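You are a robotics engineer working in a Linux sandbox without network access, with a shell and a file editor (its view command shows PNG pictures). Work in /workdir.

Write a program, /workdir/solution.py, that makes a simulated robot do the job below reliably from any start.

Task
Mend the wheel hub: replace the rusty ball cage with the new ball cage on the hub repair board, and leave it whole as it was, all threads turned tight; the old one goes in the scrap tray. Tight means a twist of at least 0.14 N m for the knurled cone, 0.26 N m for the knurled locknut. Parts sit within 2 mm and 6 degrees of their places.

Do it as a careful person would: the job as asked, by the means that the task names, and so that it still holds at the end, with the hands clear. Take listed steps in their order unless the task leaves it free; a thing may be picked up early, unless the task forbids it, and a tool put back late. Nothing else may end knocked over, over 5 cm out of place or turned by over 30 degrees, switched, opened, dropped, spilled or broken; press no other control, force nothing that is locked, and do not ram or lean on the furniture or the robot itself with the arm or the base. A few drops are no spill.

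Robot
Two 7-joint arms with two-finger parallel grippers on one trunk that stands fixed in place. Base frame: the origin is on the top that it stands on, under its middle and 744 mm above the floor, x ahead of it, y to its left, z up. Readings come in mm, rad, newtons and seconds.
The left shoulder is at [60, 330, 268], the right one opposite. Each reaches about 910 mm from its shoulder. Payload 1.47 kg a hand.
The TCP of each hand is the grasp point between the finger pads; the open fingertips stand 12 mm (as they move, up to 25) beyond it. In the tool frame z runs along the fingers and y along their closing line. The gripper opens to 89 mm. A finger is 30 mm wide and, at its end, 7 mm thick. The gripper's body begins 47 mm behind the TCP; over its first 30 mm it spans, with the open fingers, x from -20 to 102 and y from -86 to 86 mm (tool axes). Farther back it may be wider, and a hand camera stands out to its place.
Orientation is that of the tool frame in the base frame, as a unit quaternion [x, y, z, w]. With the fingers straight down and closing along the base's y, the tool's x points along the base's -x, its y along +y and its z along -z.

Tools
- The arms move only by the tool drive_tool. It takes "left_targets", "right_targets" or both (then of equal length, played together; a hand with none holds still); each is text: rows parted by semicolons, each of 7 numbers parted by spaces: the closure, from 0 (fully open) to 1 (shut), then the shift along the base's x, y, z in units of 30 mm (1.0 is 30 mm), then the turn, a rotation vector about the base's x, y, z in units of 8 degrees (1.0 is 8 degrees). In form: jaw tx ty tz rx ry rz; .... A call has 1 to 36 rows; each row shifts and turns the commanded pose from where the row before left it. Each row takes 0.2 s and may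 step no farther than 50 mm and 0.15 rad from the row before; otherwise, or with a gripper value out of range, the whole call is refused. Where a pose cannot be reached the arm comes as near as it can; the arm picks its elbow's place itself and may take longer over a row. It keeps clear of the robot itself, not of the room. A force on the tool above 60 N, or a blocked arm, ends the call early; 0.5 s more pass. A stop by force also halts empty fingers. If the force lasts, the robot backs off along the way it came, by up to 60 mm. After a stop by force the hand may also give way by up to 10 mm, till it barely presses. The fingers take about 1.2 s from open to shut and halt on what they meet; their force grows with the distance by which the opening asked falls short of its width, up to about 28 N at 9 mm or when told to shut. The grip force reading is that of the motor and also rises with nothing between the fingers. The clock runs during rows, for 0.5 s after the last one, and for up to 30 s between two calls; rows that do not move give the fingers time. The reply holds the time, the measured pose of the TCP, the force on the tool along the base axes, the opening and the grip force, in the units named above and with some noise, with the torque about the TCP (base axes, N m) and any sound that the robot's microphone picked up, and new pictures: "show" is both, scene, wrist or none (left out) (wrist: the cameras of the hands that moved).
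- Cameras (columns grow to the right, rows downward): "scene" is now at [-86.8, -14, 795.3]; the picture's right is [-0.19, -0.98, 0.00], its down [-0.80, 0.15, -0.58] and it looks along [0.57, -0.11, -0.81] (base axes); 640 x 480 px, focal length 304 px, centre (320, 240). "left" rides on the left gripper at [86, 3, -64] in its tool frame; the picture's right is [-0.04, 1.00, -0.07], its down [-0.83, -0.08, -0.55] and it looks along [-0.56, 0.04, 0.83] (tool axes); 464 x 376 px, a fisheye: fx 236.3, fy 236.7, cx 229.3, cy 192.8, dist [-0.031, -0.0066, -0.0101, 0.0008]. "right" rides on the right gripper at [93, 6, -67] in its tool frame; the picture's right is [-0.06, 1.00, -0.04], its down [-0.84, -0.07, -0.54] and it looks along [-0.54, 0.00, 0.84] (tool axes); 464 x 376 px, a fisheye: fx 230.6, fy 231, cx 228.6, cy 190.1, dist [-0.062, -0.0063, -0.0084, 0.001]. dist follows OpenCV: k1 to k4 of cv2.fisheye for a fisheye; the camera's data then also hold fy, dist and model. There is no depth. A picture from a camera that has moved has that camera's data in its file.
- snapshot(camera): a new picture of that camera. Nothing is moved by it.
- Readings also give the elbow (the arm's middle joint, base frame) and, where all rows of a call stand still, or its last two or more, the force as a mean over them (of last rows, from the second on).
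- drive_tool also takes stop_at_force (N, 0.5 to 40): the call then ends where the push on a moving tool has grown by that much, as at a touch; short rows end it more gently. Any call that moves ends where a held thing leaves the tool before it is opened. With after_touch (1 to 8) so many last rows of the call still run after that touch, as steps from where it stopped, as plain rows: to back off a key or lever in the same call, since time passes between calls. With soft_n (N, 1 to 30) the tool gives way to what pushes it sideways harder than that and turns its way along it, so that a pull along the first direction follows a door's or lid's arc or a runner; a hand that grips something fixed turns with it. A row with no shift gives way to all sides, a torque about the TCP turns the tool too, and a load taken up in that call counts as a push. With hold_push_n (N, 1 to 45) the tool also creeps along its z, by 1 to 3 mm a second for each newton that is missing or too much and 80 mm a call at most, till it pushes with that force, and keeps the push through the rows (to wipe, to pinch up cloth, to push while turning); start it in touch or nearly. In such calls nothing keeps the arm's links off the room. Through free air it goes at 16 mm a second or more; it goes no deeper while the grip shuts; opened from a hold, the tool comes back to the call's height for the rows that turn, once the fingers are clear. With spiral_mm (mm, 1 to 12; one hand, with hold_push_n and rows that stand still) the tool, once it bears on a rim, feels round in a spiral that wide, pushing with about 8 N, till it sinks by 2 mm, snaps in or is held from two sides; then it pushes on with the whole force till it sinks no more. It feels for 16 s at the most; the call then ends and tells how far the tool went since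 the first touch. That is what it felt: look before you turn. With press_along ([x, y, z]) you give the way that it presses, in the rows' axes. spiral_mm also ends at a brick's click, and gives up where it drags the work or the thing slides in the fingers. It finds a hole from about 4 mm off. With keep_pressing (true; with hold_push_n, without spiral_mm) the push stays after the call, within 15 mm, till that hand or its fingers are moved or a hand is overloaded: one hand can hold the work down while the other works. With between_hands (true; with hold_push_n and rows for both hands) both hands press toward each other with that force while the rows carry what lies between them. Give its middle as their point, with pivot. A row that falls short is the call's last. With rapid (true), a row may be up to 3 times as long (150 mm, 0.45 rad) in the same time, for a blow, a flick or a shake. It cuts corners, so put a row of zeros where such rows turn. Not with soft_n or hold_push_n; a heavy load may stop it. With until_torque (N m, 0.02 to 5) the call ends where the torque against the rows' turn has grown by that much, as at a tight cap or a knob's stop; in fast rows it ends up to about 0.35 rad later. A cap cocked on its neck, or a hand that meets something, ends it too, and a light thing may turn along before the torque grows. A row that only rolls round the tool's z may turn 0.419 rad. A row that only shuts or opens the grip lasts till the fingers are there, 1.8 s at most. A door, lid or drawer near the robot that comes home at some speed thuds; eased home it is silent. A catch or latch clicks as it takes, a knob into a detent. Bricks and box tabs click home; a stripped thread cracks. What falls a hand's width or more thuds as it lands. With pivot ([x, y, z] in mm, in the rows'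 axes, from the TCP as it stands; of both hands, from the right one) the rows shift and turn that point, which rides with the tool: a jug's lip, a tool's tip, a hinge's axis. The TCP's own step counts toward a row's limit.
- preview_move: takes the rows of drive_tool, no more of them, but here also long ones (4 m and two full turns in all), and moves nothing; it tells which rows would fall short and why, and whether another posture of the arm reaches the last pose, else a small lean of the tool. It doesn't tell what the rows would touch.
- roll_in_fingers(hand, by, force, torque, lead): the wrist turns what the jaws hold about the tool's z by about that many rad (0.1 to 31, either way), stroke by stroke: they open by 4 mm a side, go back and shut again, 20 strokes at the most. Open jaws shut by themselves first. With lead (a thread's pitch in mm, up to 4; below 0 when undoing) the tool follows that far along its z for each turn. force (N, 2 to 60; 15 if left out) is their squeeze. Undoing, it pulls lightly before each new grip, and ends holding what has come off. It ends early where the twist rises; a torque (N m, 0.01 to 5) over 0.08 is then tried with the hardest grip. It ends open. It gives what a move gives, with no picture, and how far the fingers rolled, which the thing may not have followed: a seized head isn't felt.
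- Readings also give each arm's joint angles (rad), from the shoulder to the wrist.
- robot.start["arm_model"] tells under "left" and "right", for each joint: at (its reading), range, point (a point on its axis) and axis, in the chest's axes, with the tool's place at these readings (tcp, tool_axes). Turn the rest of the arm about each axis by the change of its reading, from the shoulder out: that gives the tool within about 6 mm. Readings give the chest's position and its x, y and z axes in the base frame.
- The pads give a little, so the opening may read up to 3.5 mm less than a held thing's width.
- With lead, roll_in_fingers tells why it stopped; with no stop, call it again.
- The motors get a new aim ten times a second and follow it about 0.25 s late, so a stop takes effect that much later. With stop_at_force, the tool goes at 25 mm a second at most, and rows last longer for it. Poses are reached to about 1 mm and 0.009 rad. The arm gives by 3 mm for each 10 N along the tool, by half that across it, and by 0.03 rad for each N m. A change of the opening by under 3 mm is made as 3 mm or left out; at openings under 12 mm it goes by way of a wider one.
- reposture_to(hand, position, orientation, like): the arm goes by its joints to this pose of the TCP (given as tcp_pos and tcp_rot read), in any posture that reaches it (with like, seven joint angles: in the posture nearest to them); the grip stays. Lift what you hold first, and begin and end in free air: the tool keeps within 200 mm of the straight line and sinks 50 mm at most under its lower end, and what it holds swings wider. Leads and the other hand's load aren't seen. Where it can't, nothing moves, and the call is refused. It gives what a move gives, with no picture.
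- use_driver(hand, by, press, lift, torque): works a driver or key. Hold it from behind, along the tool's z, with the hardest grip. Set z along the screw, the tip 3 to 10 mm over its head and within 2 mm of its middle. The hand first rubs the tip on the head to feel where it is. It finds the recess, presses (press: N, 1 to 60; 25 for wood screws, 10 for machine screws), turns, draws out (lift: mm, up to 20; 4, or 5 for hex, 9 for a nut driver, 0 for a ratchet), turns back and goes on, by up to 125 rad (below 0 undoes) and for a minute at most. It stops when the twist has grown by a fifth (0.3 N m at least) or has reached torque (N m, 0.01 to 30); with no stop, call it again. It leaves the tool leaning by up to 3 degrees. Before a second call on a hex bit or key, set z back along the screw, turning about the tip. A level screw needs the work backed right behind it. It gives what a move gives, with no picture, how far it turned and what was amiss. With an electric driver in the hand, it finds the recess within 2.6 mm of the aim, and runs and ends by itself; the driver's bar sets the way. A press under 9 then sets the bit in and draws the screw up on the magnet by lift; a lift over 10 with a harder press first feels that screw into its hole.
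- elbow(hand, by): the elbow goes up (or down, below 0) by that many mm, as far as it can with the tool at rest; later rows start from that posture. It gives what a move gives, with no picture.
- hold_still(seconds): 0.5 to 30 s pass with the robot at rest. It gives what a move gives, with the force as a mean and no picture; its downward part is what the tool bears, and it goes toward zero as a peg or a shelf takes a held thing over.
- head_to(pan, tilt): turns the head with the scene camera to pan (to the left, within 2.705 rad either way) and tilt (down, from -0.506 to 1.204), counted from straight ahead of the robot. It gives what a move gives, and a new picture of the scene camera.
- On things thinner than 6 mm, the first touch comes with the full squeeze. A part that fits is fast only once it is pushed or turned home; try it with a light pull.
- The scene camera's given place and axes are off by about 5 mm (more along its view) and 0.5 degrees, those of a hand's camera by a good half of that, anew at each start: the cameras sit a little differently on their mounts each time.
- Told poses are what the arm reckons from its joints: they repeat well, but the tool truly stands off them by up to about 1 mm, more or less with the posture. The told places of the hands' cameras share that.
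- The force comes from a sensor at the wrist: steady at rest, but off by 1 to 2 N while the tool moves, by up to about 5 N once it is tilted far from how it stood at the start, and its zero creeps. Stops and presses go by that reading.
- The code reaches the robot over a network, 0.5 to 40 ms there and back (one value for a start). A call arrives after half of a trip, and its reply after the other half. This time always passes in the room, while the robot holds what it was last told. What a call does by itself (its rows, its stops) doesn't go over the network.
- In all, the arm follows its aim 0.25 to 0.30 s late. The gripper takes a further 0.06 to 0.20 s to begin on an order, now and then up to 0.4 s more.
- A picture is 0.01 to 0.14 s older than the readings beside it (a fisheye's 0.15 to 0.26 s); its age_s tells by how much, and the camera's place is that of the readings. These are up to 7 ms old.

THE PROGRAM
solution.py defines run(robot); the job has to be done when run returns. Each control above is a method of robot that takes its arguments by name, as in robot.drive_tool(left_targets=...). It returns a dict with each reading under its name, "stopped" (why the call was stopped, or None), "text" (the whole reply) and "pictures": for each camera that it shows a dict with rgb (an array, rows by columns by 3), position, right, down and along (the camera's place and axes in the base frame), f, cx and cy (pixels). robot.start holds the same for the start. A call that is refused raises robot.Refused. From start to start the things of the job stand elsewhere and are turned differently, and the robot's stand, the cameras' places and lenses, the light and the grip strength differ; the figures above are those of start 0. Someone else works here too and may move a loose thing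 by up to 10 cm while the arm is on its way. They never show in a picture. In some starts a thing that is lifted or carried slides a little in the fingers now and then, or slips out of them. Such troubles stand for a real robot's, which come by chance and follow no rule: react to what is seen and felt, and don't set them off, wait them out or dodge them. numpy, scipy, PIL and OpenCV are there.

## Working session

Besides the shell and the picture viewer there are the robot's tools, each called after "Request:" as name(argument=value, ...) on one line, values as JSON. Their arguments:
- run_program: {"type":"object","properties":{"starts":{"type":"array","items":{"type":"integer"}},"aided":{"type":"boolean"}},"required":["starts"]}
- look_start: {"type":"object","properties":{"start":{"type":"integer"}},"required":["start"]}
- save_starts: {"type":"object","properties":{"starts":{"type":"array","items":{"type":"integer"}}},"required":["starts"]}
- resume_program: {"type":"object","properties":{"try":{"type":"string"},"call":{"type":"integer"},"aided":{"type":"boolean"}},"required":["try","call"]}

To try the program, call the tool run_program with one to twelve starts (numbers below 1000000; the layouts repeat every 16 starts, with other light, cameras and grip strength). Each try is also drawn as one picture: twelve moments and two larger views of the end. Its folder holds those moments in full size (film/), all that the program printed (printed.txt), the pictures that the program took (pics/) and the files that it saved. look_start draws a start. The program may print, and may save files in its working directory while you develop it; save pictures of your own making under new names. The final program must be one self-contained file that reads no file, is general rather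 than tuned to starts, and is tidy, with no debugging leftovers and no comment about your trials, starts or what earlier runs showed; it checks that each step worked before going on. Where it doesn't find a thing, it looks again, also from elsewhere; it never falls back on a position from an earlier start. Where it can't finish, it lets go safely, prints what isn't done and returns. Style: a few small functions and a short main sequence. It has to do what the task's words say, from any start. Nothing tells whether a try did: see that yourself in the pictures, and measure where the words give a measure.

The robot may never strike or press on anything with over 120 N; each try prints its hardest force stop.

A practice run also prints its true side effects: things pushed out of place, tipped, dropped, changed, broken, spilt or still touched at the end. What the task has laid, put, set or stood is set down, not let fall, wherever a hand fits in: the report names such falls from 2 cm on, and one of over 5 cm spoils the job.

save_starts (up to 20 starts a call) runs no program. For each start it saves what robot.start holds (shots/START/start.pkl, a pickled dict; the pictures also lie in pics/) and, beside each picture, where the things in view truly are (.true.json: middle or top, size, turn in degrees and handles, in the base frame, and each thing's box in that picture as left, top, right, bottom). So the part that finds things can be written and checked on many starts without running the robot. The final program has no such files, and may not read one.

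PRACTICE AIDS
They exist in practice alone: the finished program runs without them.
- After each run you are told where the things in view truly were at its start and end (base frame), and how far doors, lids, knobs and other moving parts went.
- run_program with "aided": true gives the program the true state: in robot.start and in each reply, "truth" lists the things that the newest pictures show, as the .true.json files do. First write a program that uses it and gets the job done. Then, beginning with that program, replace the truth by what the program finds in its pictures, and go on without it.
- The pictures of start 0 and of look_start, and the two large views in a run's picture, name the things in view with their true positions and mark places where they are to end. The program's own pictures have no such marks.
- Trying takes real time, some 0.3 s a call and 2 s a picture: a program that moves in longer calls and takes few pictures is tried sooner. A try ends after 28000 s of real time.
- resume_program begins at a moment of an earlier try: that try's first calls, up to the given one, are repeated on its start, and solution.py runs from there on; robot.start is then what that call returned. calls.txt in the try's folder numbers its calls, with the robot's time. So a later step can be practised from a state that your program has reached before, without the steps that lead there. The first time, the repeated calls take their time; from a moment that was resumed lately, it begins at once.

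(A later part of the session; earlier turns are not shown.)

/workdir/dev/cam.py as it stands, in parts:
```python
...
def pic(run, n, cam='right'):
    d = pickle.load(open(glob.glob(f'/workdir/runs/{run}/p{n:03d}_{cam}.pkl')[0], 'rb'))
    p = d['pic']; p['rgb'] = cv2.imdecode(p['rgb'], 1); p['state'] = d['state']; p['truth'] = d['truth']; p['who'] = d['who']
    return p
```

```bash
cd /workdir && cat dev/core1.py
```

```text
from dataclasses import dataclass

import cv2
import numpy as np
from scipy.spatial.transform import Rotation as Rot

UP = np.array([0.0, 0.0, 1.0])
FULL_GAP = 89.0
TIPS = np.array([0.0, 0.0, 24.7])
SIDE_EDGE = np.array([-15.0, 0.0, 8.0])
LEANED = np.array([-2.0, 0.0, 21.5])
AXLE_HEIGHT, AXLE_WIDTH = 152.0, 9.5
STROKE = (15.0, 285.0)


class Trouble(Exception):
    pass


@dataclass
class Part:
    name: str
    width: float
    height: float
    seat: float
    hold: float
    twist: float = 0.0
    place: np.ndarray = None


def facing(yaw, lean=0.0):
    return Rot.from_euler('ZY', [yaw, -lean], degrees=True) * Rot.from_quat([0, 1, 0, 0])


class Arm:
    def __init__(self, robot, side):
        self.robot, self.side, self.reply = robot, side, robot.start
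        self.point, self.opening = TIPS, FULL_GAP
        self.sync()

    def read(self, name):
        return np.array(self.reply[f'{self.side}_{name}'], float)

    rot = property(lambda self: Rot.from_quat(self.read('tcp_rot')))
    at = property(lambda self: self.read('tcp_pos') + self.rot.apply(self.point))
    gap = property(lambda self: float(self.read('finger_gap')))
    force = property(lambda self: self.read('contact_force'))

    @property
    def yaw(self):
        x, y, _ = self.aim_rot.apply([0, 1, 0])
        return np.degrees(np.arctan2(-x, y)) % 360

    def sync(self):
        self.aim, self.aim_rot = self.read('tcp_pos'), self.rot

    def play(self, shift, turn, rows, rest=0, **options):
        steps = [np.r_[shift / 30, np.degrees(turn) / 8] / rows] * rows + [np.zeros(6)] * rest
        for first in range(0, len(steps), 36):
            text = '; '.join(' '.join(f'{v:.5f}' for v in (1 - self.opening / FULL_GAP, *step)) for step in steps[first:first + 36])
            self.reply = self.robot.drive_tool(**{f'{self.side}_targets': text}, **options)
            if self.reply['stopped']:
                break
        self.aim, self.aim_rot = self.aim + shift, Rot.from_rotvec(turn) * self.aim_rot
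        miss = self.read('tcp_pos') - self.aim - self.force * [0.2, 0.2, 0.3] * (np.linalg.norm(self.force) > 3)
        if self.reply['stopped']:
            self.sync()
        elif 'hold_push_n' in options:
            self.aim = self.aim + miss
        elif shift.any() and np.linalg.norm(self.force) < 3:
            self.aim = self.aim + (0.3 if np.linalg.norm(miss) < 1.8 else 0.9) * miss
            self.aim_rot = Rot.from_rotvec(0.3 * (self.rot * self.aim_rot.inv()).as_rotvec()) * self.aim_rot
        return self.reply['stopped']

    def move(self, to, rot=None, step=40.0, **options):
        rot = self.aim_rot if rot is None else rot
        shift, turn = to - rot.apply(self.point) - self.aim, (rot * self.aim_rot.inv()).as_rotvec()
        return self.play(shift, turn, int(max(np.linalg.norm(shift) / step, np.linalg.norm(turn) / 0.145)) + 1, **options)

    def feel(self, to, force=3.0, step=1.5):
        return self.move(to, step=step, stop_at_force=force)

    def roll(self, yaw, rise=0.0, step=23.0, **options):
        by = yaw - self.yaw
        return self.play(rise * UP, np.radians(by) * UP, int(abs(by) / step) + 1, **options)

    def stay(self, rows=2, **options):
        return self.play(np.zeros(3), np.zeros(3), rows, **options)

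    def jaws(self, gap):
        self.opening = gap
        self.stay()


class Job:
    def __init__(self, robot):
        self.robot = robot
        self.left, self.arm = Arm(robot, 'left'), Arm(robot, 'right')

    def picture(self):
        self.arm.stay(1)
        return self.robot.snapshot(camera='right')['pictures']['right']

    def true(self, name, near=None):
        self.picture()
        c = [np.array(t['centre']) for t in _state['truth'] if t['name'] == name and (name != 'ball cage' or t['centre'][2] < 40)]
        if not c: raise Trouble('no ' + name)
        return c[0] * [1, 1, 0]

    def survey(self):
        left, arm = self.left, self.arm
        left.move(left.at * [1, 1, 0] + 380 * UP)
        left.move(np.array([360, 170, 390.0]))
        self.robot.snapshot(camera='scene')
        board = np.array([t for t in self.robot.start['truth'] if t['name'] == 'hub repair board'][0]['centre']) * [1, 1, 0]
        arm.reply = self.robot.reposture_to(hand='right', position=[400, -330, 340], orientation=list(facing(180).as_quat()), like=[0, -0.5, 0, 2.1, 0, 1.5, 0])
        arm.sync()
        arm.move(board + [0, 70, 255], facing(90, -15))
        self.axle, self.tray, new = self.true('axle stand'), self.true('scrap tray'), self.true('ball cage')
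        arm.move(self.axle + 200 * UP, facing(90)); self.picture()
        arm.roll(270); self.picture()
        arm.opening = 0
        arm.roll(180)
        arm.move(self.axle + 183 * UP, facing(180))
        arm.feel(self.axle + 125 * UP, step=2)
        self.top = arm.at[2] - 0.45
        self.floor = self.top - AXLE_HEIGHT
        self.rise()
        spot = self.free_spot(25)
        self.hover(spot, 25)
        arm.feel(spot + (self.floor - 25) * UP, step=2)
        self.floor = arm.at[2] - 0.45
        k = self.k = (self.top - self.floor) / AXLE_HEIGHT
        note('floor', self.floor, 'k', k)
        self.rise()
        P = lambda n, w, h, s, hold, t=0: Part(n, w * k, h * k, self.floor + s * k, hold * k, t)
        self.nut = P('knurled locknut', 24.1, 8.0, 138.6, -2.0, 0.34)
        self.spacer = P('axle spacer', 18, 8.0, 130.6, 0.8)
        self.cone = P('knurled cone', 25, 14.2, 116.4, 6.0, 0.20)
        self.shell = P('hub shell', 52.3, 72.3, 47.2, 56)
        self.old = P('rusty ball cage', 26, 7.1, 114.4, 0.8)
        self.new = P('ball cage', 26, 7.1, 114.4, 0.8)
        self.new.place = new

    def free_spot(self, width):
        self.arm.move(self.axle + self.arm.at[2] * UP, facing(180))
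        view, offsets = top_view(self.picture(), self.axle + self.floor * UP, 220)
        r, g, b = cv2.GaussianBlur(view, (0, 0), 1.0).transpose(2, 0, 1)
        blue = cv2.morphologyEx(np.uint8(b - r > 0.12 * (b + r) + 2), cv2.MORPH_CLOSE, np.ones((7, 7)))
        room = cv2.distanceTransform(blue, cv2.DIST_L2, 5)
        x, y = offsets[..., 0], offsets[..., 1]
        allowed = (np.hypot(x, y) > 110) & (x > -35) & (x + y > 0)
        liked = (-35, 115) if width > 40 else (90, 70)
        score = np.where(allowed, np.minimum(room, 40) - 0.05 * np.hypot(x - liked[0], y - liked[1]), -99)
        best = np.unravel_index(score.argmax(), score.shape)
        note('SPOT', offsets[best], room[best])
        return self.axle + offsets[best]

    def rise(self, extra=0.0):
        self.arm.move(self.arm.at * [1, 1, 0] + (self.top + 18 + extra) * UP, step=25)

    def hover(self, place, height, rot=None):
        self.arm.move(place + self.arm.at[2] * UP, rot, step=30)
        self.arm.move(place + (self.floor + height) * UP, rot, step=25)

    def hold_stand(self):
        left = self.left
        self.arm.move(self.axle + [110, -20, self.top + 18])
        spot = self.axle + np.array([-40, 14, 22]) * self.k + self.floor * UP
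        rot = facing(np.degrees(np.arctan2(spot[1], spot[0])), 40) * Rot.from_euler('z', -90, degrees=True)
        left.opening = 0
        left.move(np.array([spot[0] - 40, spot[1] + 110, 340]))
        left.reply = self.robot.reposture_to(hand='left', position=list(spot + [-45, 30, 190] - rot.apply(TIPS)), orientation=list(rot.as_quat()), like=[1.2, 0.1, 0, 2.1, -1.2, 0.5, 0.3])
        left.sync()
        note('LEFT', left.at - spot, left.read('joint angles'), left.read('elbow'))
        left.move(spot + [-40, 26, 60], rot, step=25)
        left.move(spot + 14 * UP, rot, step=10)
        left.feel(spot - 8 * UP)
        before = left.force
        press = dict(hold_push_n=20, press_along=[0, 0, -1], keep_pressing=True)
        left.stay(8, **press)
        for _ in range(2):
            left.play(0.25 * (left.force - before) * [1, 1, 0], np.zeros(3), 3, **press)
        note('LEFT', left.at - spot, left.read('joint angles'), left.read('elbow'))
        self.robot.snapshot(camera='left')

    def pinch(self, place, level, width, yaws, slack=16):
        arm = self.arm
        for yaw in yaws:
            arm.jaws(width + slack)
            arm.roll(yaw)
            arm.move(place + level * UP, facing(yaw), step=5, stop_at_force=4)
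            before = arm.force
            arm.jaws(0)
            if abs(arm.gap - width) > 2.5:
                raise Trouble('gap %.1f for %.1f' % (arm.gap, width))
            across = arm.rot.apply([0, 1, 0]) * [1, 1, 0]
            note('PINCH', round((arm.at - place) @ across, 2), round((arm.force - before) @ across, 2))
            place = place + across * ((arm.at - place + 0.1 * (arm.force - before)) @ across)
        return place

    def centre(self):
        self.arm.opening = 25
        self.arm.move(self.axle + (self.top + 12) * UP, facing(180), step=25)
        self.axle = self.pinch(self.axle, self.top - 8, AXLE_WIDTH * self.k, (90, 180), 10)
        note('AXLE', self.axle, self.arm.read('joint angles'), 'leftF', self.arm.reply['left_contact_force'], self.arm.reply['left_tcp_pos'])
        self.arm.jaws(25)

    def stack_top(self, expected):
        arm = self.arm
        arm.opening = max(arm.opening, 30)
        arm.move(self.axle + (self.top + 8) * UP, facing(arm.yaw), step=25)
        arm.jaws(AXLE_WIDTH * self.k + 3.5)
        arm.feel(self.axle + (expected + 3) * UP, step=4) or arm.feel(self.axle + (expected - 9) * UP)
        note('STACK', round(arm.at[2] - expected, 2))
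        return arm.at[2]

    def grip(self, part):
        self.arm.jaws(0)
        self.check(part)

    def check(self, part):
        if abs(self.arm.gap - part.width) > 2.5:
            self.picture()
            raise Trouble(f'the {part.name} is not in the fingers')

    def unscrew(self, part, level):
        arm = self.arm
        for _ in range(16):
            arm.jaws(part.width + 8)
            arm.roll(STROKE[0])
            arm.move(self.axle + level * UP, facing(STROKE[0]), step=8)
            self.grip(part)
            arm.roll(STROKE[1], rise=0.75 * self.k)
            if not arm.feel(self.axle + (level + 6) * UP, force=5, step=2.5):
                return
            level += 0.75 * self.k
        raise Trouble(f'the {part.name} does not come off')

    def lift_off(self, part):
        arm = self.arm
        if arm.feel(self.axle + (self.top + part.hold + 6) * UP, force=8, step=5):
            self.picture()
            raise Trouble(f'the {part.name} sticks')
        self.rise(max(part.hold, 0))
        self.check(part)

    def park(self, part):
        arm = self.arm
        arm.roll(180)
        spot = self.free_spot(part.width)
        self.hover(spot, max(part.hold, 0) + 8)
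        self.check(part)
        arm.feel(spot + (self.floor + part.hold - 4) * UP)
        self.picture()
        part.place = arm.at * [1, 1, 0]
        arm.jaws(part.width + 14)
        self.rise()

    def take_off(self, part):
        arm = self.arm
        if part is self.shell:
            level = part.seat + part.hold
            arm.move(self.axle + (self.top + 8) * UP, facing(180))
        else:
            if part is not self.nut: self.centre()
            level = self.stack_top(part.seat + part.height) - part.height + part.hold
            arm.move(arm.at + 2 * UP)
        if part is self.nut:
            self.axle = self.pinch(self.axle, level, part.width, (180, 90), 10)
            note('AXLE', self.axle)
        if part.twist:
            self.unscrew(part, level)
        else:
            self.pinch(self.axle, level, part.width, (180,), 10)
        self.lift_off(part)
        self.park(part)

    def find(self, part):
        for _ in range(3):
            self.arm.opening = 70
            self.hover(part.place, part.height + 45, facing(180))
            seen = self.true(part.name)
            moved = np.linalg.norm(seen - part.place)
            part.place = seen
            if moved < 10:
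                return
            note('MOVED', part.name, moved)
            self.rise()

    def fetch(self, part):
        self.find(part)
        self.pinch(part.place + np.random.uniform(-1, 1, 3) * [1, 1, 0], self.floor + max(part.hold, 0.8), part.width, (225, 135), 12)
        self.rise(max(part.hold, 0))
        self.check(part)
        self.arm.roll(180)
        self.picture()

    def slide_on(self, part, hold, rest):
        """Lower the held part over the axle till its foot is at rest or lower."""
        arm = self.arm
        at = self.axle
        self.hover(at, self.top - self.floor + hold + 6)
        self.picture()
        self.check(part)
        for _ in range(4):
            for level, step in ((self.top - 6, 2), (rest + 3, 5), (part.seat - 3, 1.5)):
                if arm.at[2] > level + hold and arm.feel(at + (level + hold) * UP, step=step):
                    break
            note('SLIDE', part.name, 'to top', round(arm.at[2] - hold - self.top, 1), 'to seat', round(arm.at[2] - hold - part.seat, 1))
            if arm.at[2] - hold < rest:
                return
            self.picture()
            arm.stay(4, hold_push_n=6, spiral_mm=4, press_along=[0, 0, -1])
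            at = arm.at * [1, 1, 0]
            note('SPIRAL', at - self.axle)
            self.check(part)
        raise Trouble(f'the {part.name} does not go on')

    def screw(self, part):
        arm = self.arm
        level = arm.at[2] - 1.0
        for _ in range(16):
            arm.move(self.axle + level * UP, facing(arm.yaw))
            if arm.opening: self.grip(part)
            if arm.roll(STROKE[0], rise=-0.75 * self.k, step=12, until_torque=part.twist):
                arm.stay(); note('TIGHT', arm.read('torque'))
                self.picture()
                return
            level = max(level - 0.75 * self.k, part.seat + part.hold)
            arm.jaws(part.width + 8)
            arm.roll(STROKE[1])
        raise Trouble(f'the {part.name} does not get tight')

    def put_back(self, part):
        arm = self.arm
        self.centre(); self.rise()
        self.fetch(part)
        if part.twist:
            arm.move(self.axle + arm.at[2] * UP, step=30)
            arm.roll(STROKE[1])
        self.slide_on(part, max(part.hold, 0.8), part.seat + (8.5 if part.twist else 1.5))
        if part.twist:
            self.screw(part)
        arm.jaws(part.width + 8)
        self.stack_top(part.seat + part.height)
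        self.rise()
        self.picture()

    def scrap(self, rot):
        arm = self.arm
        self.hover(self.tray, 90, rot)
        self.tray = self.true('scrap tray')
        self.hover(self.tray, 40)
        self.check(self.old)
        arm.feel(self.tray + self.floor * UP, step=3)
        arm.jaws(self.old.width + 10)
        self.hover(self.tray, 90); self.picture()
        self.rise()
        arm.point = TIPS
        arm.move(self.tray + (self.top + 30) * UP, facing(180))

    def change_upper(self):
        arm, k = self.arm, self.k
        rim = self.shell.seat + self.shell.height
        arm.opening = self.old.width + 6
        self.rise(20)
        arm.roll(270)
        arm.point = SIDE_EDGE
        arm.move(self.axle + (self.top + 30) * UP, facing(270, -90))
        note(arm.read('joint angles'), arm.read('elbow'))
        arm.move(self.axle + (rim + 7) * UP, facing(270, -90), step=12)
        arm.feel(self.axle + (rim - 4) * UP)
        note('RIM', arm.at[2] - rim)
        self.grip(self.old)
        self.old.hold = 6
        self.lift_off(self.old)
        self.picture()
        self.scrap(facing(270, -40))
        note(arm.read('joint angles'), arm.read('elbow'))
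        self.find(self.new)
        self.pinch(self.new.place, self.floor + 10 + 0.8, self.new.width, (225, 135), 12)
        arm.feel(arm.at + 14 * UP, force=8, step=3)
        self.rise()
        arm.roll(180)
        self.slide_on(self.new, 0.8, rim + 1.0)
        arm.jaws(self.new.width + 8)
        self.stack_top(self.new.seat + self.new.height)
        self.rise(); self.picture()

    def change_lower(self):
        arm, k = self.arm, self.k
        self.old.seat = self.new.seat = self.floor + 45.2 * k
        self.take_off(self.shell)
        lean = facing(110, 26)
        arm.point = LEANED
        arm.opening = self.old.width + 12
        arm.move(self.axle + (self.top + 25) * UP, lean)
        arm.move(self.axle + (self.old.seat + 35) * UP, lean, step=15)
        self.picture()
        arm.feel(self.axle + self.old.seat * UP, step=4)
        self.grip(self.old); self.picture()
        self.lift_off(self.old)
        self.picture()
        self.scrap(facing(110, 5))
        self.find(self.new)
        at = self.pinch(self.new.place, self.floor + 10, self.new.width, (200, 110), 12)
        arm.jaws(self.new.width + 12)
        arm.point = LEANED
        arm.move(at + (self.floor + 30) * UP, lean)
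        arm.move(at + (self.floor + 10) * UP, lean, step=3, stop_at_force=3)
        self.grip(self.new); self.picture()
        arm.point = arm.rot.inv().apply(at + (self.floor + 10) * UP - arm.read('tcp_pos')) * [1, 0, 1]
        arm.feel(arm.at + 14 * UP, force=8, step=3)
        self.rise(10)
        self.slide_on(self.new, 0, self.new.seat + 1.5)
        arm.jaws(self.new.width + 12)
        arm.move(self.axle + (self.old.seat + 35) * UP, step=15); self.picture()
        self.rise(10)
        arm.point = TIPS
        self.put_back(self.shell)


def project(pic, points):
    local = (points - pic['position']) @ np.array([pic['right'], pic['down'], pic['along']]).T
    x, y, z = np.moveaxis(local, -1, 0)
    if pic.get('model') == 'fisheye':
        off = np.hypot(x, y) + 1e-9
        angle = np.minimum(np.arctan2(off, z), 1.35)
        scale = angle * np.polyval([*pic['dist'][::-1], 1], angle ** 2) / off
    else:
        scale = 1 / np.maximum(z, 1)
    return np.float32(pic['cx'] + pic['f'] * scale * x), np.float32(pic['cy'] + pic.get('fy', pic['f']) * scale * y)


def top_view(pic, middle, reach):
    x, y = np.mgrid[-reach:reach + 1, -reach:reach + 1]
    offsets = np.stack([x, y, 0 * x], -1)
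    return cv2.remap(np.float32(pic['rgb']), *project(pic, middle + offsets), cv2.INTER_LINEAR), offsets


def run(robot):
    job = Job(robot)
    job.survey()
    job.hold_stand()
    for part in (job.nut, job.spacer, job.cone):
        note('OFF', part.name)
        job.take_off(part)
    job.arm.opening = 60
    job.arm.move(job.axle + (job.top + 18) * UP, facing(180))
    job.picture()
    upper = any(t['name'] == 'rusty ball cage' and t['centre'][2] > 100 for t in _state['truth'])
    note('CHANGE', 'upper' if upper else 'lower')
    job.change_upper() if upper else job.change_lower()
    for part in (job.cone, job.spacer, job.nut):
        note('ON', part.name)
        job.put_back(part)
    job.left.move(job.left.at + [-30, 10, 60], step=15)
    job.rise(60); job.picture()
    print('done')
```

```bash
cd /workdir && cat dev/wrap.py; echo ------; cat dev/exp.py; echo ------; cat dev/lg.sh; echo -----; cat dev/cam.py; echo ----; cat dev/holes.py; ls runs | head -100
```

```text
# ---- practice logging ----
import warnings as _w; _w.simplefilter('ignore')
import pickle as _pk, traceback as _tb, builtins as _bi
np.set_printoptions(suppress=True, precision=2, linewidth=250)
_inner = run
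_log = open('log.txt', 'w')
_state = {'n': 0, 'seen': set(), 'last': {}, 'k': 0}
def note(*a):
    _bi.print('#', *a, file=_log, flush=True)
def print(*a):
    note('PRINT', *a); _bi.print(*a)
class _Spy:
    def __init__(s, r): s._r = r; s.start = r.start; s.Refused = r.Refused
    def __getattr__(s, name):
        f = getattr(s._r, name)
        def g(**kw):
            fr = [x.name for x in _tb.extract_stack()[:-1] if x.filename.endswith('solution.py') or x.filename == _tb.extract_stack()[-1].filename]
            who = '>'.join(x for x in fr if x not in ('run', 'play', 'call', 'stay', '<listcomp>', '<module>'))[-44:]
            try: r = f(**kw)
            except s._r.Refused as e:
                note('REFUSED', who, name, str(e)[:200]); raise
            _state['n'] += 1; n = _state['n']
            opts = {k: (round(v, 2) if isinstance(v, float) else v) for k, v in kw.items() if not k.endswith('targets') and k not in ('hand', 'position', 'orientation', 'like', 'camera')}
            if 'time' in r and not who.endswith('picture'):
                _state['last'] = {k: v for k, v in r.items() if k not in ('pictures', 'truth', 'text')}
                h = 'left' if 'left_targets' in kw or kw.get('hand') == 'left' else 'right'
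                e = (Rot.from_quat(r[h + '_tcp_rot']) * Rot.from_quat([0, 1, 0, 0])).as_euler('ZYX', degrees=True)
                ex = [l for l in r['text'].split('\n') if not l.startswith(('left', 'right', 'chest', 'head', 'time', 'stops so', 'hardest press'))]
                ex = ' | '.join(ex).replace('the force on the tool changed by as much as was asked; the commanded pose now lies on the row\'s line, as far along as the tool got', 'TOUCH').replace('stopped: stopped in ', '').replace(' (right hand)', '').replace('stopped in ', '')
                fm = lambda v: ','.join('%g' % x for x in v)
                _bi.print(n, '%.0fs' % r['time'], who, *([name] if name != 'drive_tool' else []), *(['LEFT'] if h == 'left' else []), fm(r[h + '_tcp_pos']), 'R' + fm(np.round(e, 1)), 'F' + fm(r[h + '_contact_force']), 'T%g' % r[h + '_torque'][2], 'g%g/%g' % (r[h + '_finger_gap'], r[h + '_grip_force']), ' '.join('%s=%s' % kv for kv in opts.items()).replace('stop_at_force', 'saf'), ex, file=_log, flush=True)
            for cam, p in (r.get('pictures') or {}).items():
                q = dict(p); q['rgb'] = cv2.imencode('.png', p['rgb'])[1]
                _pk.dump({'pic': q, 'state': _state['last'], 'truth': r.get('truth'), 'who': who}, open('p%03d_%s.pkl' % (n, cam), 'wb'))
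                _bi.print(n, 'PIC', cam, who, file=_log, flush=True)
            for t in r.get('truth') or []:
                if any(w in t['name'] for w in ('cage', 'shell', 'knurled', 'axle', 'tray')) and 'centre' in t:
                    key = (t['name'], tuple(t['centre']), t.get('yaw'), t.get('tilt'))
                    if key not in _state['seen']:
                        _state['seen'].add(key); _bi.print('    TRUE', t['name'], *['%g' % v for v in t['centre']], 'yaw', t.get('yaw'), 'tilt', t.get('tilt'), file=_log, flush=True)
            if r.get('truth'): _state['truth'] = r['truth']
            return r
        return g
def run(robot):
    try: _inner(_Spy(robot))
    except Exception:
        print(_tb.format_exc()[-900:])
------

def run(robot):
    job = Job(robot); arm = job.arm; left = job.left
    T = {t['name']: t for t in robot.start['truth']}
    st = T['axle stand']; job.axle = np.array([*st['centre'][:2], 0.]); job.floor, job.top = st['foot_top_z']; k = job.k = st['size'][2] / 152
    top = job.floor + 146.6 * k + 0.5
    left.move(left.at * [1, 1, 0] + 380 * UP); left.move(np.array([360, 100, 390.0]))
    arm.reply = robot.reposture_to(hand='right', position=[400, -330, 340], orientation=list(facing(180).as_quat()), like=[0, -0.5, 0, 2.1, 0, 1.5, 0]); arm.sync()
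    job.hold_stand()
    arm.opening = 36
    arm.move(job.axle + (top + 15) * UP, facing(180))
    job.axle = job.pinch(job.axle, top - 10, 24.1 * k, (90, 180), 10)
    def yaws():
        job.picture(); return [t['yaw'] for t in _state['truth'] if 'knurled' in t['name'] or 'stand' in t['name']]
    def take(depth=10):
        arm.jaws(34); arm.move(job.axle + (top - depth) * UP, facing(180), step=8); arm.jaws(0)
    def twist(way, n):
        out = []
        for i in range(n): arm.play(np.zeros(3), way * np.radians(1.5) * UP, 1); out.append(abs(round(arm.read('torque')[2] * 100)))
        return out
    note('RES yaw', yaws())
    note('RES loosen', twist(1, 14), yaws())
    note('RES tighten', twist(-1, 30), yaws())
    take(13); out = []
    for i in range(7): arm.play(1.6 * UP, np.zeros(3), 1); out.append((round(float(-arm.force[2])), round(float(arm.at[2] - top + 13), 1)))
    note('RES pull', out, arm.read('grip_force'))
    arm.jaws(34)
------
#!/bin/bash
# lg.sh run from to [true-filter]
awk -v a=$2 -v b=$3 '/^[0-9]/{n=$1} n>=a && n<=b' /workdir/runs/$1/log.txt | grep -v "PIC" | awk -v f="${4:-XXX}" '!/TRUE/ || $0~f' | sed -E 's/ [a-z_>]*>([a-z_]+>[a-z_]+) / \1 /; s/  +/ /g; s/ R([-0-9]+)[^ ]*/ R\1/' | cut -c1-${5:-170}
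-----
import numpy as np, cv2, pickle, json, glob
from scipy.spatial.transform import Rotation as Rot
np.set_printoptions(suppress=True, precision=2, linewidth=200)
def project(pic, P):
    P = np.asarray(P, float)
    q = (P - pic['position']) @ np.array([pic['right'], pic['down'], pic['along']]).T
    if pic.get('model') == 'fisheye':
        r = np.hypot(q[..., 0], q[..., 1]) + 1e-9
        t = np.arctan2(r, q[..., 2]); k = pic['dist']
        s = t * (1 + k[0] * t**2 + k[1] * t**4 + k[2] * t**6 + k[3] * t**8) / r
    else: s = 1 / q[..., 2]
    return np.stack([pic['cx'] + pic['f'] * s * q[..., 0], pic['cy'] + pic.get('fy', pic['f']) * s * q[..., 1]], -1)
def sample(pic, P):
    uv = project(pic, P).astype(np.float32)
    return cv2.remap(pic['rgb'], uv[..., 0], uv[..., 1], cv2.INTER_CUBIC)
def load(f):
    d = pickle.load(open(f, 'rb')); return list(d['pictures'].values())[0], d
def pic(run, n, cam='right'):
    d = pickle.load(open(glob.glob(f'/workdir/runs/{run}/p{n:03d}_{cam}.pkl')[0], 'rb'))
    p = d['pic']; p['rgb'] = cv2.imdecode(p['rgb'], 1); p['state'] = d['state']; p['truth'] = d['truth']; p['who'] = d['who']
    return p
----
import sys; sys.path.insert(0,'dev')
from cam import *
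from scipy.optimize import least_squares
from scipy.ndimage import map_coordinates
import time
def ring(c, r, phase, n=16):
    a = phase + np.arange(n) * 2*np.pi/n
    return np.asarray(c) + np.stack([r*np.cos(a), r*np.sin(a), 0*a], -1)
def dots(pic):
    g = np.log(pic['rgb'].astype(np.float32).mean(2) + 10)
    g = cv2.GaussianBlur(g,(0,0),1.2)
    xx=cv2.Sobel(g,-1,2,0,ksize=1); yy=cv2.Sobel(g,-1,0,2,ksize=1); xy=cv2.Sobel(g,-1,1,1,ksize=3)/4
    return np.maximum(0,(xx+yy)/2-np.hypot((xx-yy)/2,xy))
def at(im, uv):
    return map_coordinates(im,[uv[...,1],uv[...,0]],order=1)
def search(pic, c, span, radii):
    D=dots(pic); st=0.5; n=int((span+28)/st)
    g=np.arange(-n,n+1)*st; X,Y=np.meshgrid(g,g)
    flat=np.sqrt(at(D,project(pic,c+np.stack([X,Y,0*X],-1))))
    m=int(span/st); best=(-1,)
    for r in radii:
        for ph in np.arange(16)*np.pi/8/16:
            o=np.rint(ring([0,0,0],r,ph)[:,:2]/st).astype(int)+n
            S=sum(flat[j-m:j+m+1,i-m:i+m+1] for i,j in o)
            j,i=np.unravel_index(S.argmax(),S.shape)
            if S[j,i]>best[0]: best=(S[j,i],c+[(i-m)*st,(j-m)*st,0],r,ph)
    uv=project(pic,ring(*best[1:])); out=[]
    for u,v in np.rint(uv).astype(int):
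        w=D[v-1:v+2,u-1:u+2]; j,i=np.unravel_index(w.argmax(),w.shape); u+=i-1; v+=j-1
        w=D[v-2:v+3,u-2:u+3]; pk=w[2,2]
        w=np.maximum(0,w-0.35*pk)+1e-9
        out.append([u+(w.sum(0)@np.arange(-2,3))/w.sum(), v+(w.sum(1)@np.arange(-2,3))/w.sum(),pk])
    out=np.array(out); ok=(out[:,2]>0.4*np.sort(out[:,2])[-4])&(np.linalg.norm(out[:,:2]-uv,axis=1)<1.2)
    return best,out[ok,:2]
def fixed(pic,c):
    A=np.array([pic['right'],pic['down'],pic['along']])
    B=Rot.from_rotvec(c[3:6]).as_matrix()@A
    k=1+c[6] if len(c)>6 else 1
    return dict(pic,position=pic['position']+c[:3]@A,right=B[0],down=B[1],along=B[2],f=pic['f']*k,fy=pic['fy']*k)
if __name__=='__main__':
  for s in [1,2,3,4,5,6,7,8,10,12,15]:
    V=[load(f'runs/004_start{s}/{n}.pkl') for n in ('h90','h180','h270','hh')]
    st=[t for t in V[0][1]['truth'] if t['name']=='axle stand'][0]; k=(st['size'][2]+st['foot_top_z'][1]-st['foot_top_z'][0])/2/152
    z0=(st['foot_top_z'][0]+st['centre'][2]-76*k+st['foot_top_z'][1]-152*k)/3
    obs=[]
    for p,d in V:
        b,uv=search(p,np.array([*st['centre'][:2],z0+112*k]),8,np.arange(20,26,.4))
        b2,uv2=search(p,np.array([*st['centre'][:2],z0+57*k]),8,np.arange(20,26,.4))
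        obs.append((p,b,uv,b2,uv2))
    def res(x,prior=1):
        r=[]
        for p,b,uv,b2,uv2 in obs:
            q=fixed(p,x[7:])
            for z,ph,u in((x[2],x[4],uv),(x[5],x[6],uv2)):
                m=project(q,ring([x[0],x[1],z],x[3],ph)); e=u[:,None]-m[None]
                r.append(e[np.arange(len(u)),np.linalg.norm(e,axis=2).argmin(1)].ravel())
        r=np.concatenate(r)
        return np.r_[r/0.2,x[7:10]/3,x[10:13]/0.007,x[13]/.01] if prior else r
    x0=np.r_[st['centre'][:2],z0+112*k,obs[1][1][2],obs[1][1][3],z0+57*k,obs[1][3][3],np.zeros(7)]
    f=least_squares(res,x0,loss='soft_l1',x_scale=[1,1,1,1,.05,1,.05,1,1,1,.01,.01,.01,.01]); x=f.x
    e=res(x,0)
    print(s,'k %.3f'%k,'dxy',x[:2]-st['centre'][:2],'h',np.array([x[2]-z0,x[5]-z0,x[2]-x[5],x[3]])/k,'ph',(np.degrees(x[[4,6]])-st['yaw']+5)%22.5-5,'cam',x[7:10],np.degrees(x[10:13]),'%.3f'%x[13],'rms %.2f'%(1.48*np.median(abs(e))),[(len(o[2]),len(o[4])) for o in obs])
002_start0
003_start0
004_start1
004_start10
004_start12
004_start13
004_start15
004_start2
004_start3
004_start4
004_start5
004_start6
004_start7
004_start8
005_start3
005_start8
006_start3
007_start3
008_start3
008_start8
009_start12
009_start13
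009_start2
009_start3
009_start8
009_start9
010_start2
011_start2
012_start0
012_start1
012_start13
012_start18
012_start3
012_start4
012_start6
012_start7
```

View /workdir/start0/pics/000_scene.png

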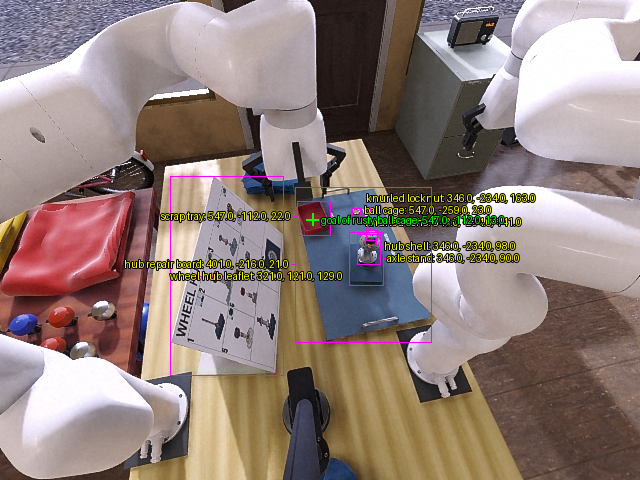

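```bash
cd /workdir && grep -h "RES" runs/012_*/log.txt | cut -c1-260; ls runs/009_start13 | head -80; grep PIC runs/009_start13/log.txt | awk '{print $1,$4}' | tr '\n' ';'
```

```text
# RES yaw [-12.0, 59.0, -12.0]
# RES loosen [2, 2, 2, 1, 1, 1, 1, 2, 2, 0, 2, 2, 1, 0] [-12.0, 80.0, -12.0]
# RES tighten [0, 2, 2, 0, 0, 1, 2, 1, 2, 1, 2, 3, 0, 1, 2, 1, 1, 1, 2, 2, 1, 0, 2, 2, 2, 3, 2, 2, 2, 1] [-12.0, 35.0, -12.0]
# RES pull [(5, -0.6), (10, -0.5), (12, -0.5), (16, -0.5), (17, -0.3), (19, 0.1), (21, 0.9)] 28.3
# RES yaw [-13.0, -13.0, -13.0]
# RES loosen [14, 7, 10, 9, 5, 6, 9, 8, 4, 6, 5, 6, 4, 4] [-13.0, 6.0, -13.0]
# RES tighten [5, 4, 5, 5, 6, 5, 5, 8, 8, 8, 10, 11, 10, 14, 13, 14, 11, 15, 16, 21, 18, 16, 15, 18, 11, 16, 12, 8, 7, 9] [-14.0, -20.0, -13.0]
# RES pull [(3, 0.1), (8, 0.1), (12, 0.1), (13, 0.5), (14, 1.6), (16, 2.4), (18, 2.6)] 27.5
# RES yaw [-16.0, -16.0, -16.0]
# RES loosen [10, 14, 14, 12, 9, 11, 8, 7, 6, 6, 7, 4, 3, 5] [-16.0, 5.0, -16.0]
# RES tighten [3, 5, 3, 7, 7, 8, 9, 9, 13, 10, 12, 14, 13, 19, 18, 21, 17, 21, 23, 21, 24, 27, 34, 28, 35, 33, 36, 37, 39, 40] [-16.0, -38.0, -16.0]
# RES pull [(3, 0.1), (8, 0.1), (12, 0.2), (14, 0.1), (17, 0.7), (19, 0.8), (20, 1.1)] 28.3
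# RES yaw [-162.0, 16.0, 16.0]
# RES loosen [35, 37, 32, 36, 35, 33, 35, 36, 27, 35, 33, 33, 36, 33] [-144.0, 34.0, 16.0]
# RES tighten [34, 36, 35, 34, 32, 35, 33, 34, 37, 37, 31, 34, 37, 37, 36, 33, 34, 37, 34, 32, 34, 36, 32, 33, 36, 37, 37, 37, 37, 38] [173.0, -8.0, 15.0]
# RES pull [(5, 0.1), (7, 0.1), (11, 0.2), (13, 0.3), (15, 0.5), (17, 0.7), (18, 1.1)] 27.6
# RES yaw [110.0, 15.0, 15.0]
# RES loosen [23, 23, 25, 21, 17, 23, 25, 20, 24, 14, 25, 22, 24, 24] [129.0, 35.0, 15.0]
# RES tighten [23, 24, 24, 19, 12, 12, 25, 22, 25, 22, 24, 24, 24, 25, 24, 24, 24, 18, 24, 25, 24, 23, 19, 25, 21, 24, 25, 24, 18, 24] [86.0, -8.0, 15.0]
# RES pull [(3, -0.2), (8, -0.2), (12, -0.2), (14, -0.1), (17, 0.1), (18, 0.5), (19, 0.7)] 27.7
# RES yaw [116.0, 80.0, -7.0]
# RES loosen [1, 0, 1, 0, 0, 1, 0, 1, 1, 2, 1, 1, 1, 1] [116.0, 101.0, -7.0]
# RES tighten [2, 1, 2, 1, 2, 2, 2, 1, 1, 1, 2, 1, 1, 1, 2, 1, 1, 1, 1, 2, 1, 1, 1, 2, 1, 1, 1, 2, 1, 0] [116.0, 56.0, -7.0]
# RES pull [(5, -0.5), (7, -0.5), (12, -0.5), (13, -0.1), (16, 0.0), (18, 0.3), (20, 0.8)] 28.2
# RES yaw [16.0, 164.0, 16.0]
# RES loosen [1, 2, 2, 2, 1, 3, 2, 2, 2, 2, 1, 2, 1, 2] [16.0, -175.0, 16.0]
# RES tighten [0, 1, 0, 1, 2, 2, 1, 1, 1, 1, 0, 2, 1, 0, 0, 0, 1, 0, 0, 0, 1, 2, 1, 2, 2, 0, 0, 1, 1, 1] [16.0, 142.0, 16.0]
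# RES pull [(3, -0.2), (8, -0.2), (11, 0.0), (11, 1.1), (14, 2.9), (16, 2.9), (21, 3.1)] 28.1
# RES yaw [-7.0, 74.0, -7.0]
# RES loosen [2, 1, 1, 1, 0, 2, 1, 1, 1, 2, 1, 1, 1, 2] [-7.0, 95.0, -7.0]
# RES tighten [2, 1, 0, 1, 1, 1, 0, 1, 1, 1, 1, 1, 1, 1, 0, 0, 0, 1, 1, 0, 1, 1, 0, 0, 0, 2, 1, 0, 1, 1] [-7.0, 51.0, -7.0]
# RES pull [(5, 0.2), (7, 0.2), (11, 0.3), (13, 0.3), (16, 0.8), (17, 0.9), (18, 1.8)] 28.0
calls.txt
film
film.png
log.txt
p003_scene.pkl
p007_right.pkl
p009_right.pkl
p011_right.pkl
p014_right.pkl
p017_right.pkl
p024_right.pkl
p038_left.pkl
p105_right.pkl
p110_right.pkl
p137_right.pkl
p142_right.pkl
p201_right.pkl
p206_right.pkl
p211_right.pkl
p221_right.pkl
p225_right.pkl
p233_right.pkl
p239_right.pkl
p254_right.pkl
p265_right.pkl
p280_right.pkl
p292_right.pkl
p298_right.pkl
p301_right.pkl
p333_right.pkl
p341_right.pkl
p356_right.pkl
p368_right.pkl
p372_right.pkl
p383_right.pkl
p398_right.pkl
p410_right.pkl
p416_right.pkl
p419_right.pkl
p423_right.pkl
p427_right.pkl
p469_right.pkl
p477_right.pkl
p481_right.pkl
pics
printed.txt
solution.py
3 survey;7 survey>true>picture;9 survey>true>picture;11 survey>true>picture;14 survey>picture;17 survey>picture;24 survey>free_spot>picture;38 hold_stand;105 take_off>park>free_spot>picture;110 take_off>park>picture;137 take_off>park>free_spot>picture;142 take_off>park>picture;201 take_off>park>free_spot>picture;206 take_off>park>picture;211 picture;221 change_upper>picture;225 change_upper>scrap>true>picture;233 change_upper>scrap>picture;239 change_upper>find>true>picture;254 change_upper>slide_on>picture;265 change_upper>picture;280 put_back>fetch>find>true>picture;292 put_back>fetch>picture;298 put_back>slide_on>picture;301 put_back>slide_on>picture;333 put_back>screw>picture;341 put_back>picture;356 put_back>fetch>find>true>picture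;368 put_back>fetch>picture;372 put_back>slide_on>picture;383 put_back>picture;398 put_back>fetch>find>true>picture;410 put_back>fetch>picture;416 put_back>slide_on>picture;419 put_back>slide_on>picture;423 put_back>slide_on>picture;427 put_back>slide_on>picture;469 put_back>screw>picture;477 put_back>picture;481 picture;
```

```bash
cd /workdir && cat dev/mont.py; cat > dev/show.py <<'E'
import sys; sys.path.insert(0,'/workdir/dev')
from cam import *
# show.py out cols scale run:n[:cam] ...
out, cols, sc = sys.argv[1], int(sys.argv[2]), float(sys.argv[3]); ims=[]
for a in sys.argv[4:]:
    f=a.split(':'); p=pic(f[0],int(f[1]),f[2] if len(f)>2 else 'right')
    im=cv2.resize(p['rgb'][...,::-1],(int(464*sc),int(376*sc)),interpolation=cv2.INTER_CUBIC if sc>1 else cv2.INTER_AREA).copy()
    cv2.putText(im,a,(3,12),0,0.4,(0,255,255),1); ims.append(im)
while len(ims)%cols: ims.append(ims[0]*0)
cv2.imwrite(out,np.vstack([np.hstack(ims[i:i+cols]) for i in range(0,len(ims),cols)]))
E
python3 dev/show.py /tmp/a.png 3 1 009_start13:3:scene 009_start13:7 009_start13:14 009_start13:17 009_start13:24 009_start13:211 009_start13:239 009_start13:280 009_start13:398
```

```text
import sys, pickle, numpy as np, cv2
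def load(f):
    if f.endswith('.pkl'):
        d = pickle.load(open(f, 'rb'))
        if 'pic' in d: return cv2.imdecode(d['pic']['rgb'], 1)[:, :, ::-1]
        return list(d['pictures'].values())[0]['rgb'][:, :, ::-1]
    return cv2.imread(f)
def mont(ims, cols, out):
    h = max(i.shape[0] for i in ims); w = max(i.shape[1] for i in ims)
    rows = -(-len(ims) // cols)
    M = np.zeros((rows * h, cols * w, 3), np.uint8)
    for k, i in enumerate(ims):
        M[(k // cols) * h:(k // cols) * h + i.shape[0], (k % cols) * w:(k % cols) * w + i.shape[1]] = i
    cv2.imwrite(out, M)
if __name__ == '__main__':
    out, cols, sc = sys.argv[1], int(sys.argv[2]), float(sys.argv[3])
    ims = []
    for f in sys.argv[4:]:
        box = None
        if ':' in f:
            f, b = f.split(':'); box = list(map(int, b.split(',')))
        i = load(f)
        if box: i = i[box[1]:box[3], box[0]:box[2]]
        ims.append(cv2.resize(np.ascontiguousarray(i), None, fx=sc, fy=sc, interpolation=cv2.INTER_CUBIC))
    mont(ims, cols, out)
```

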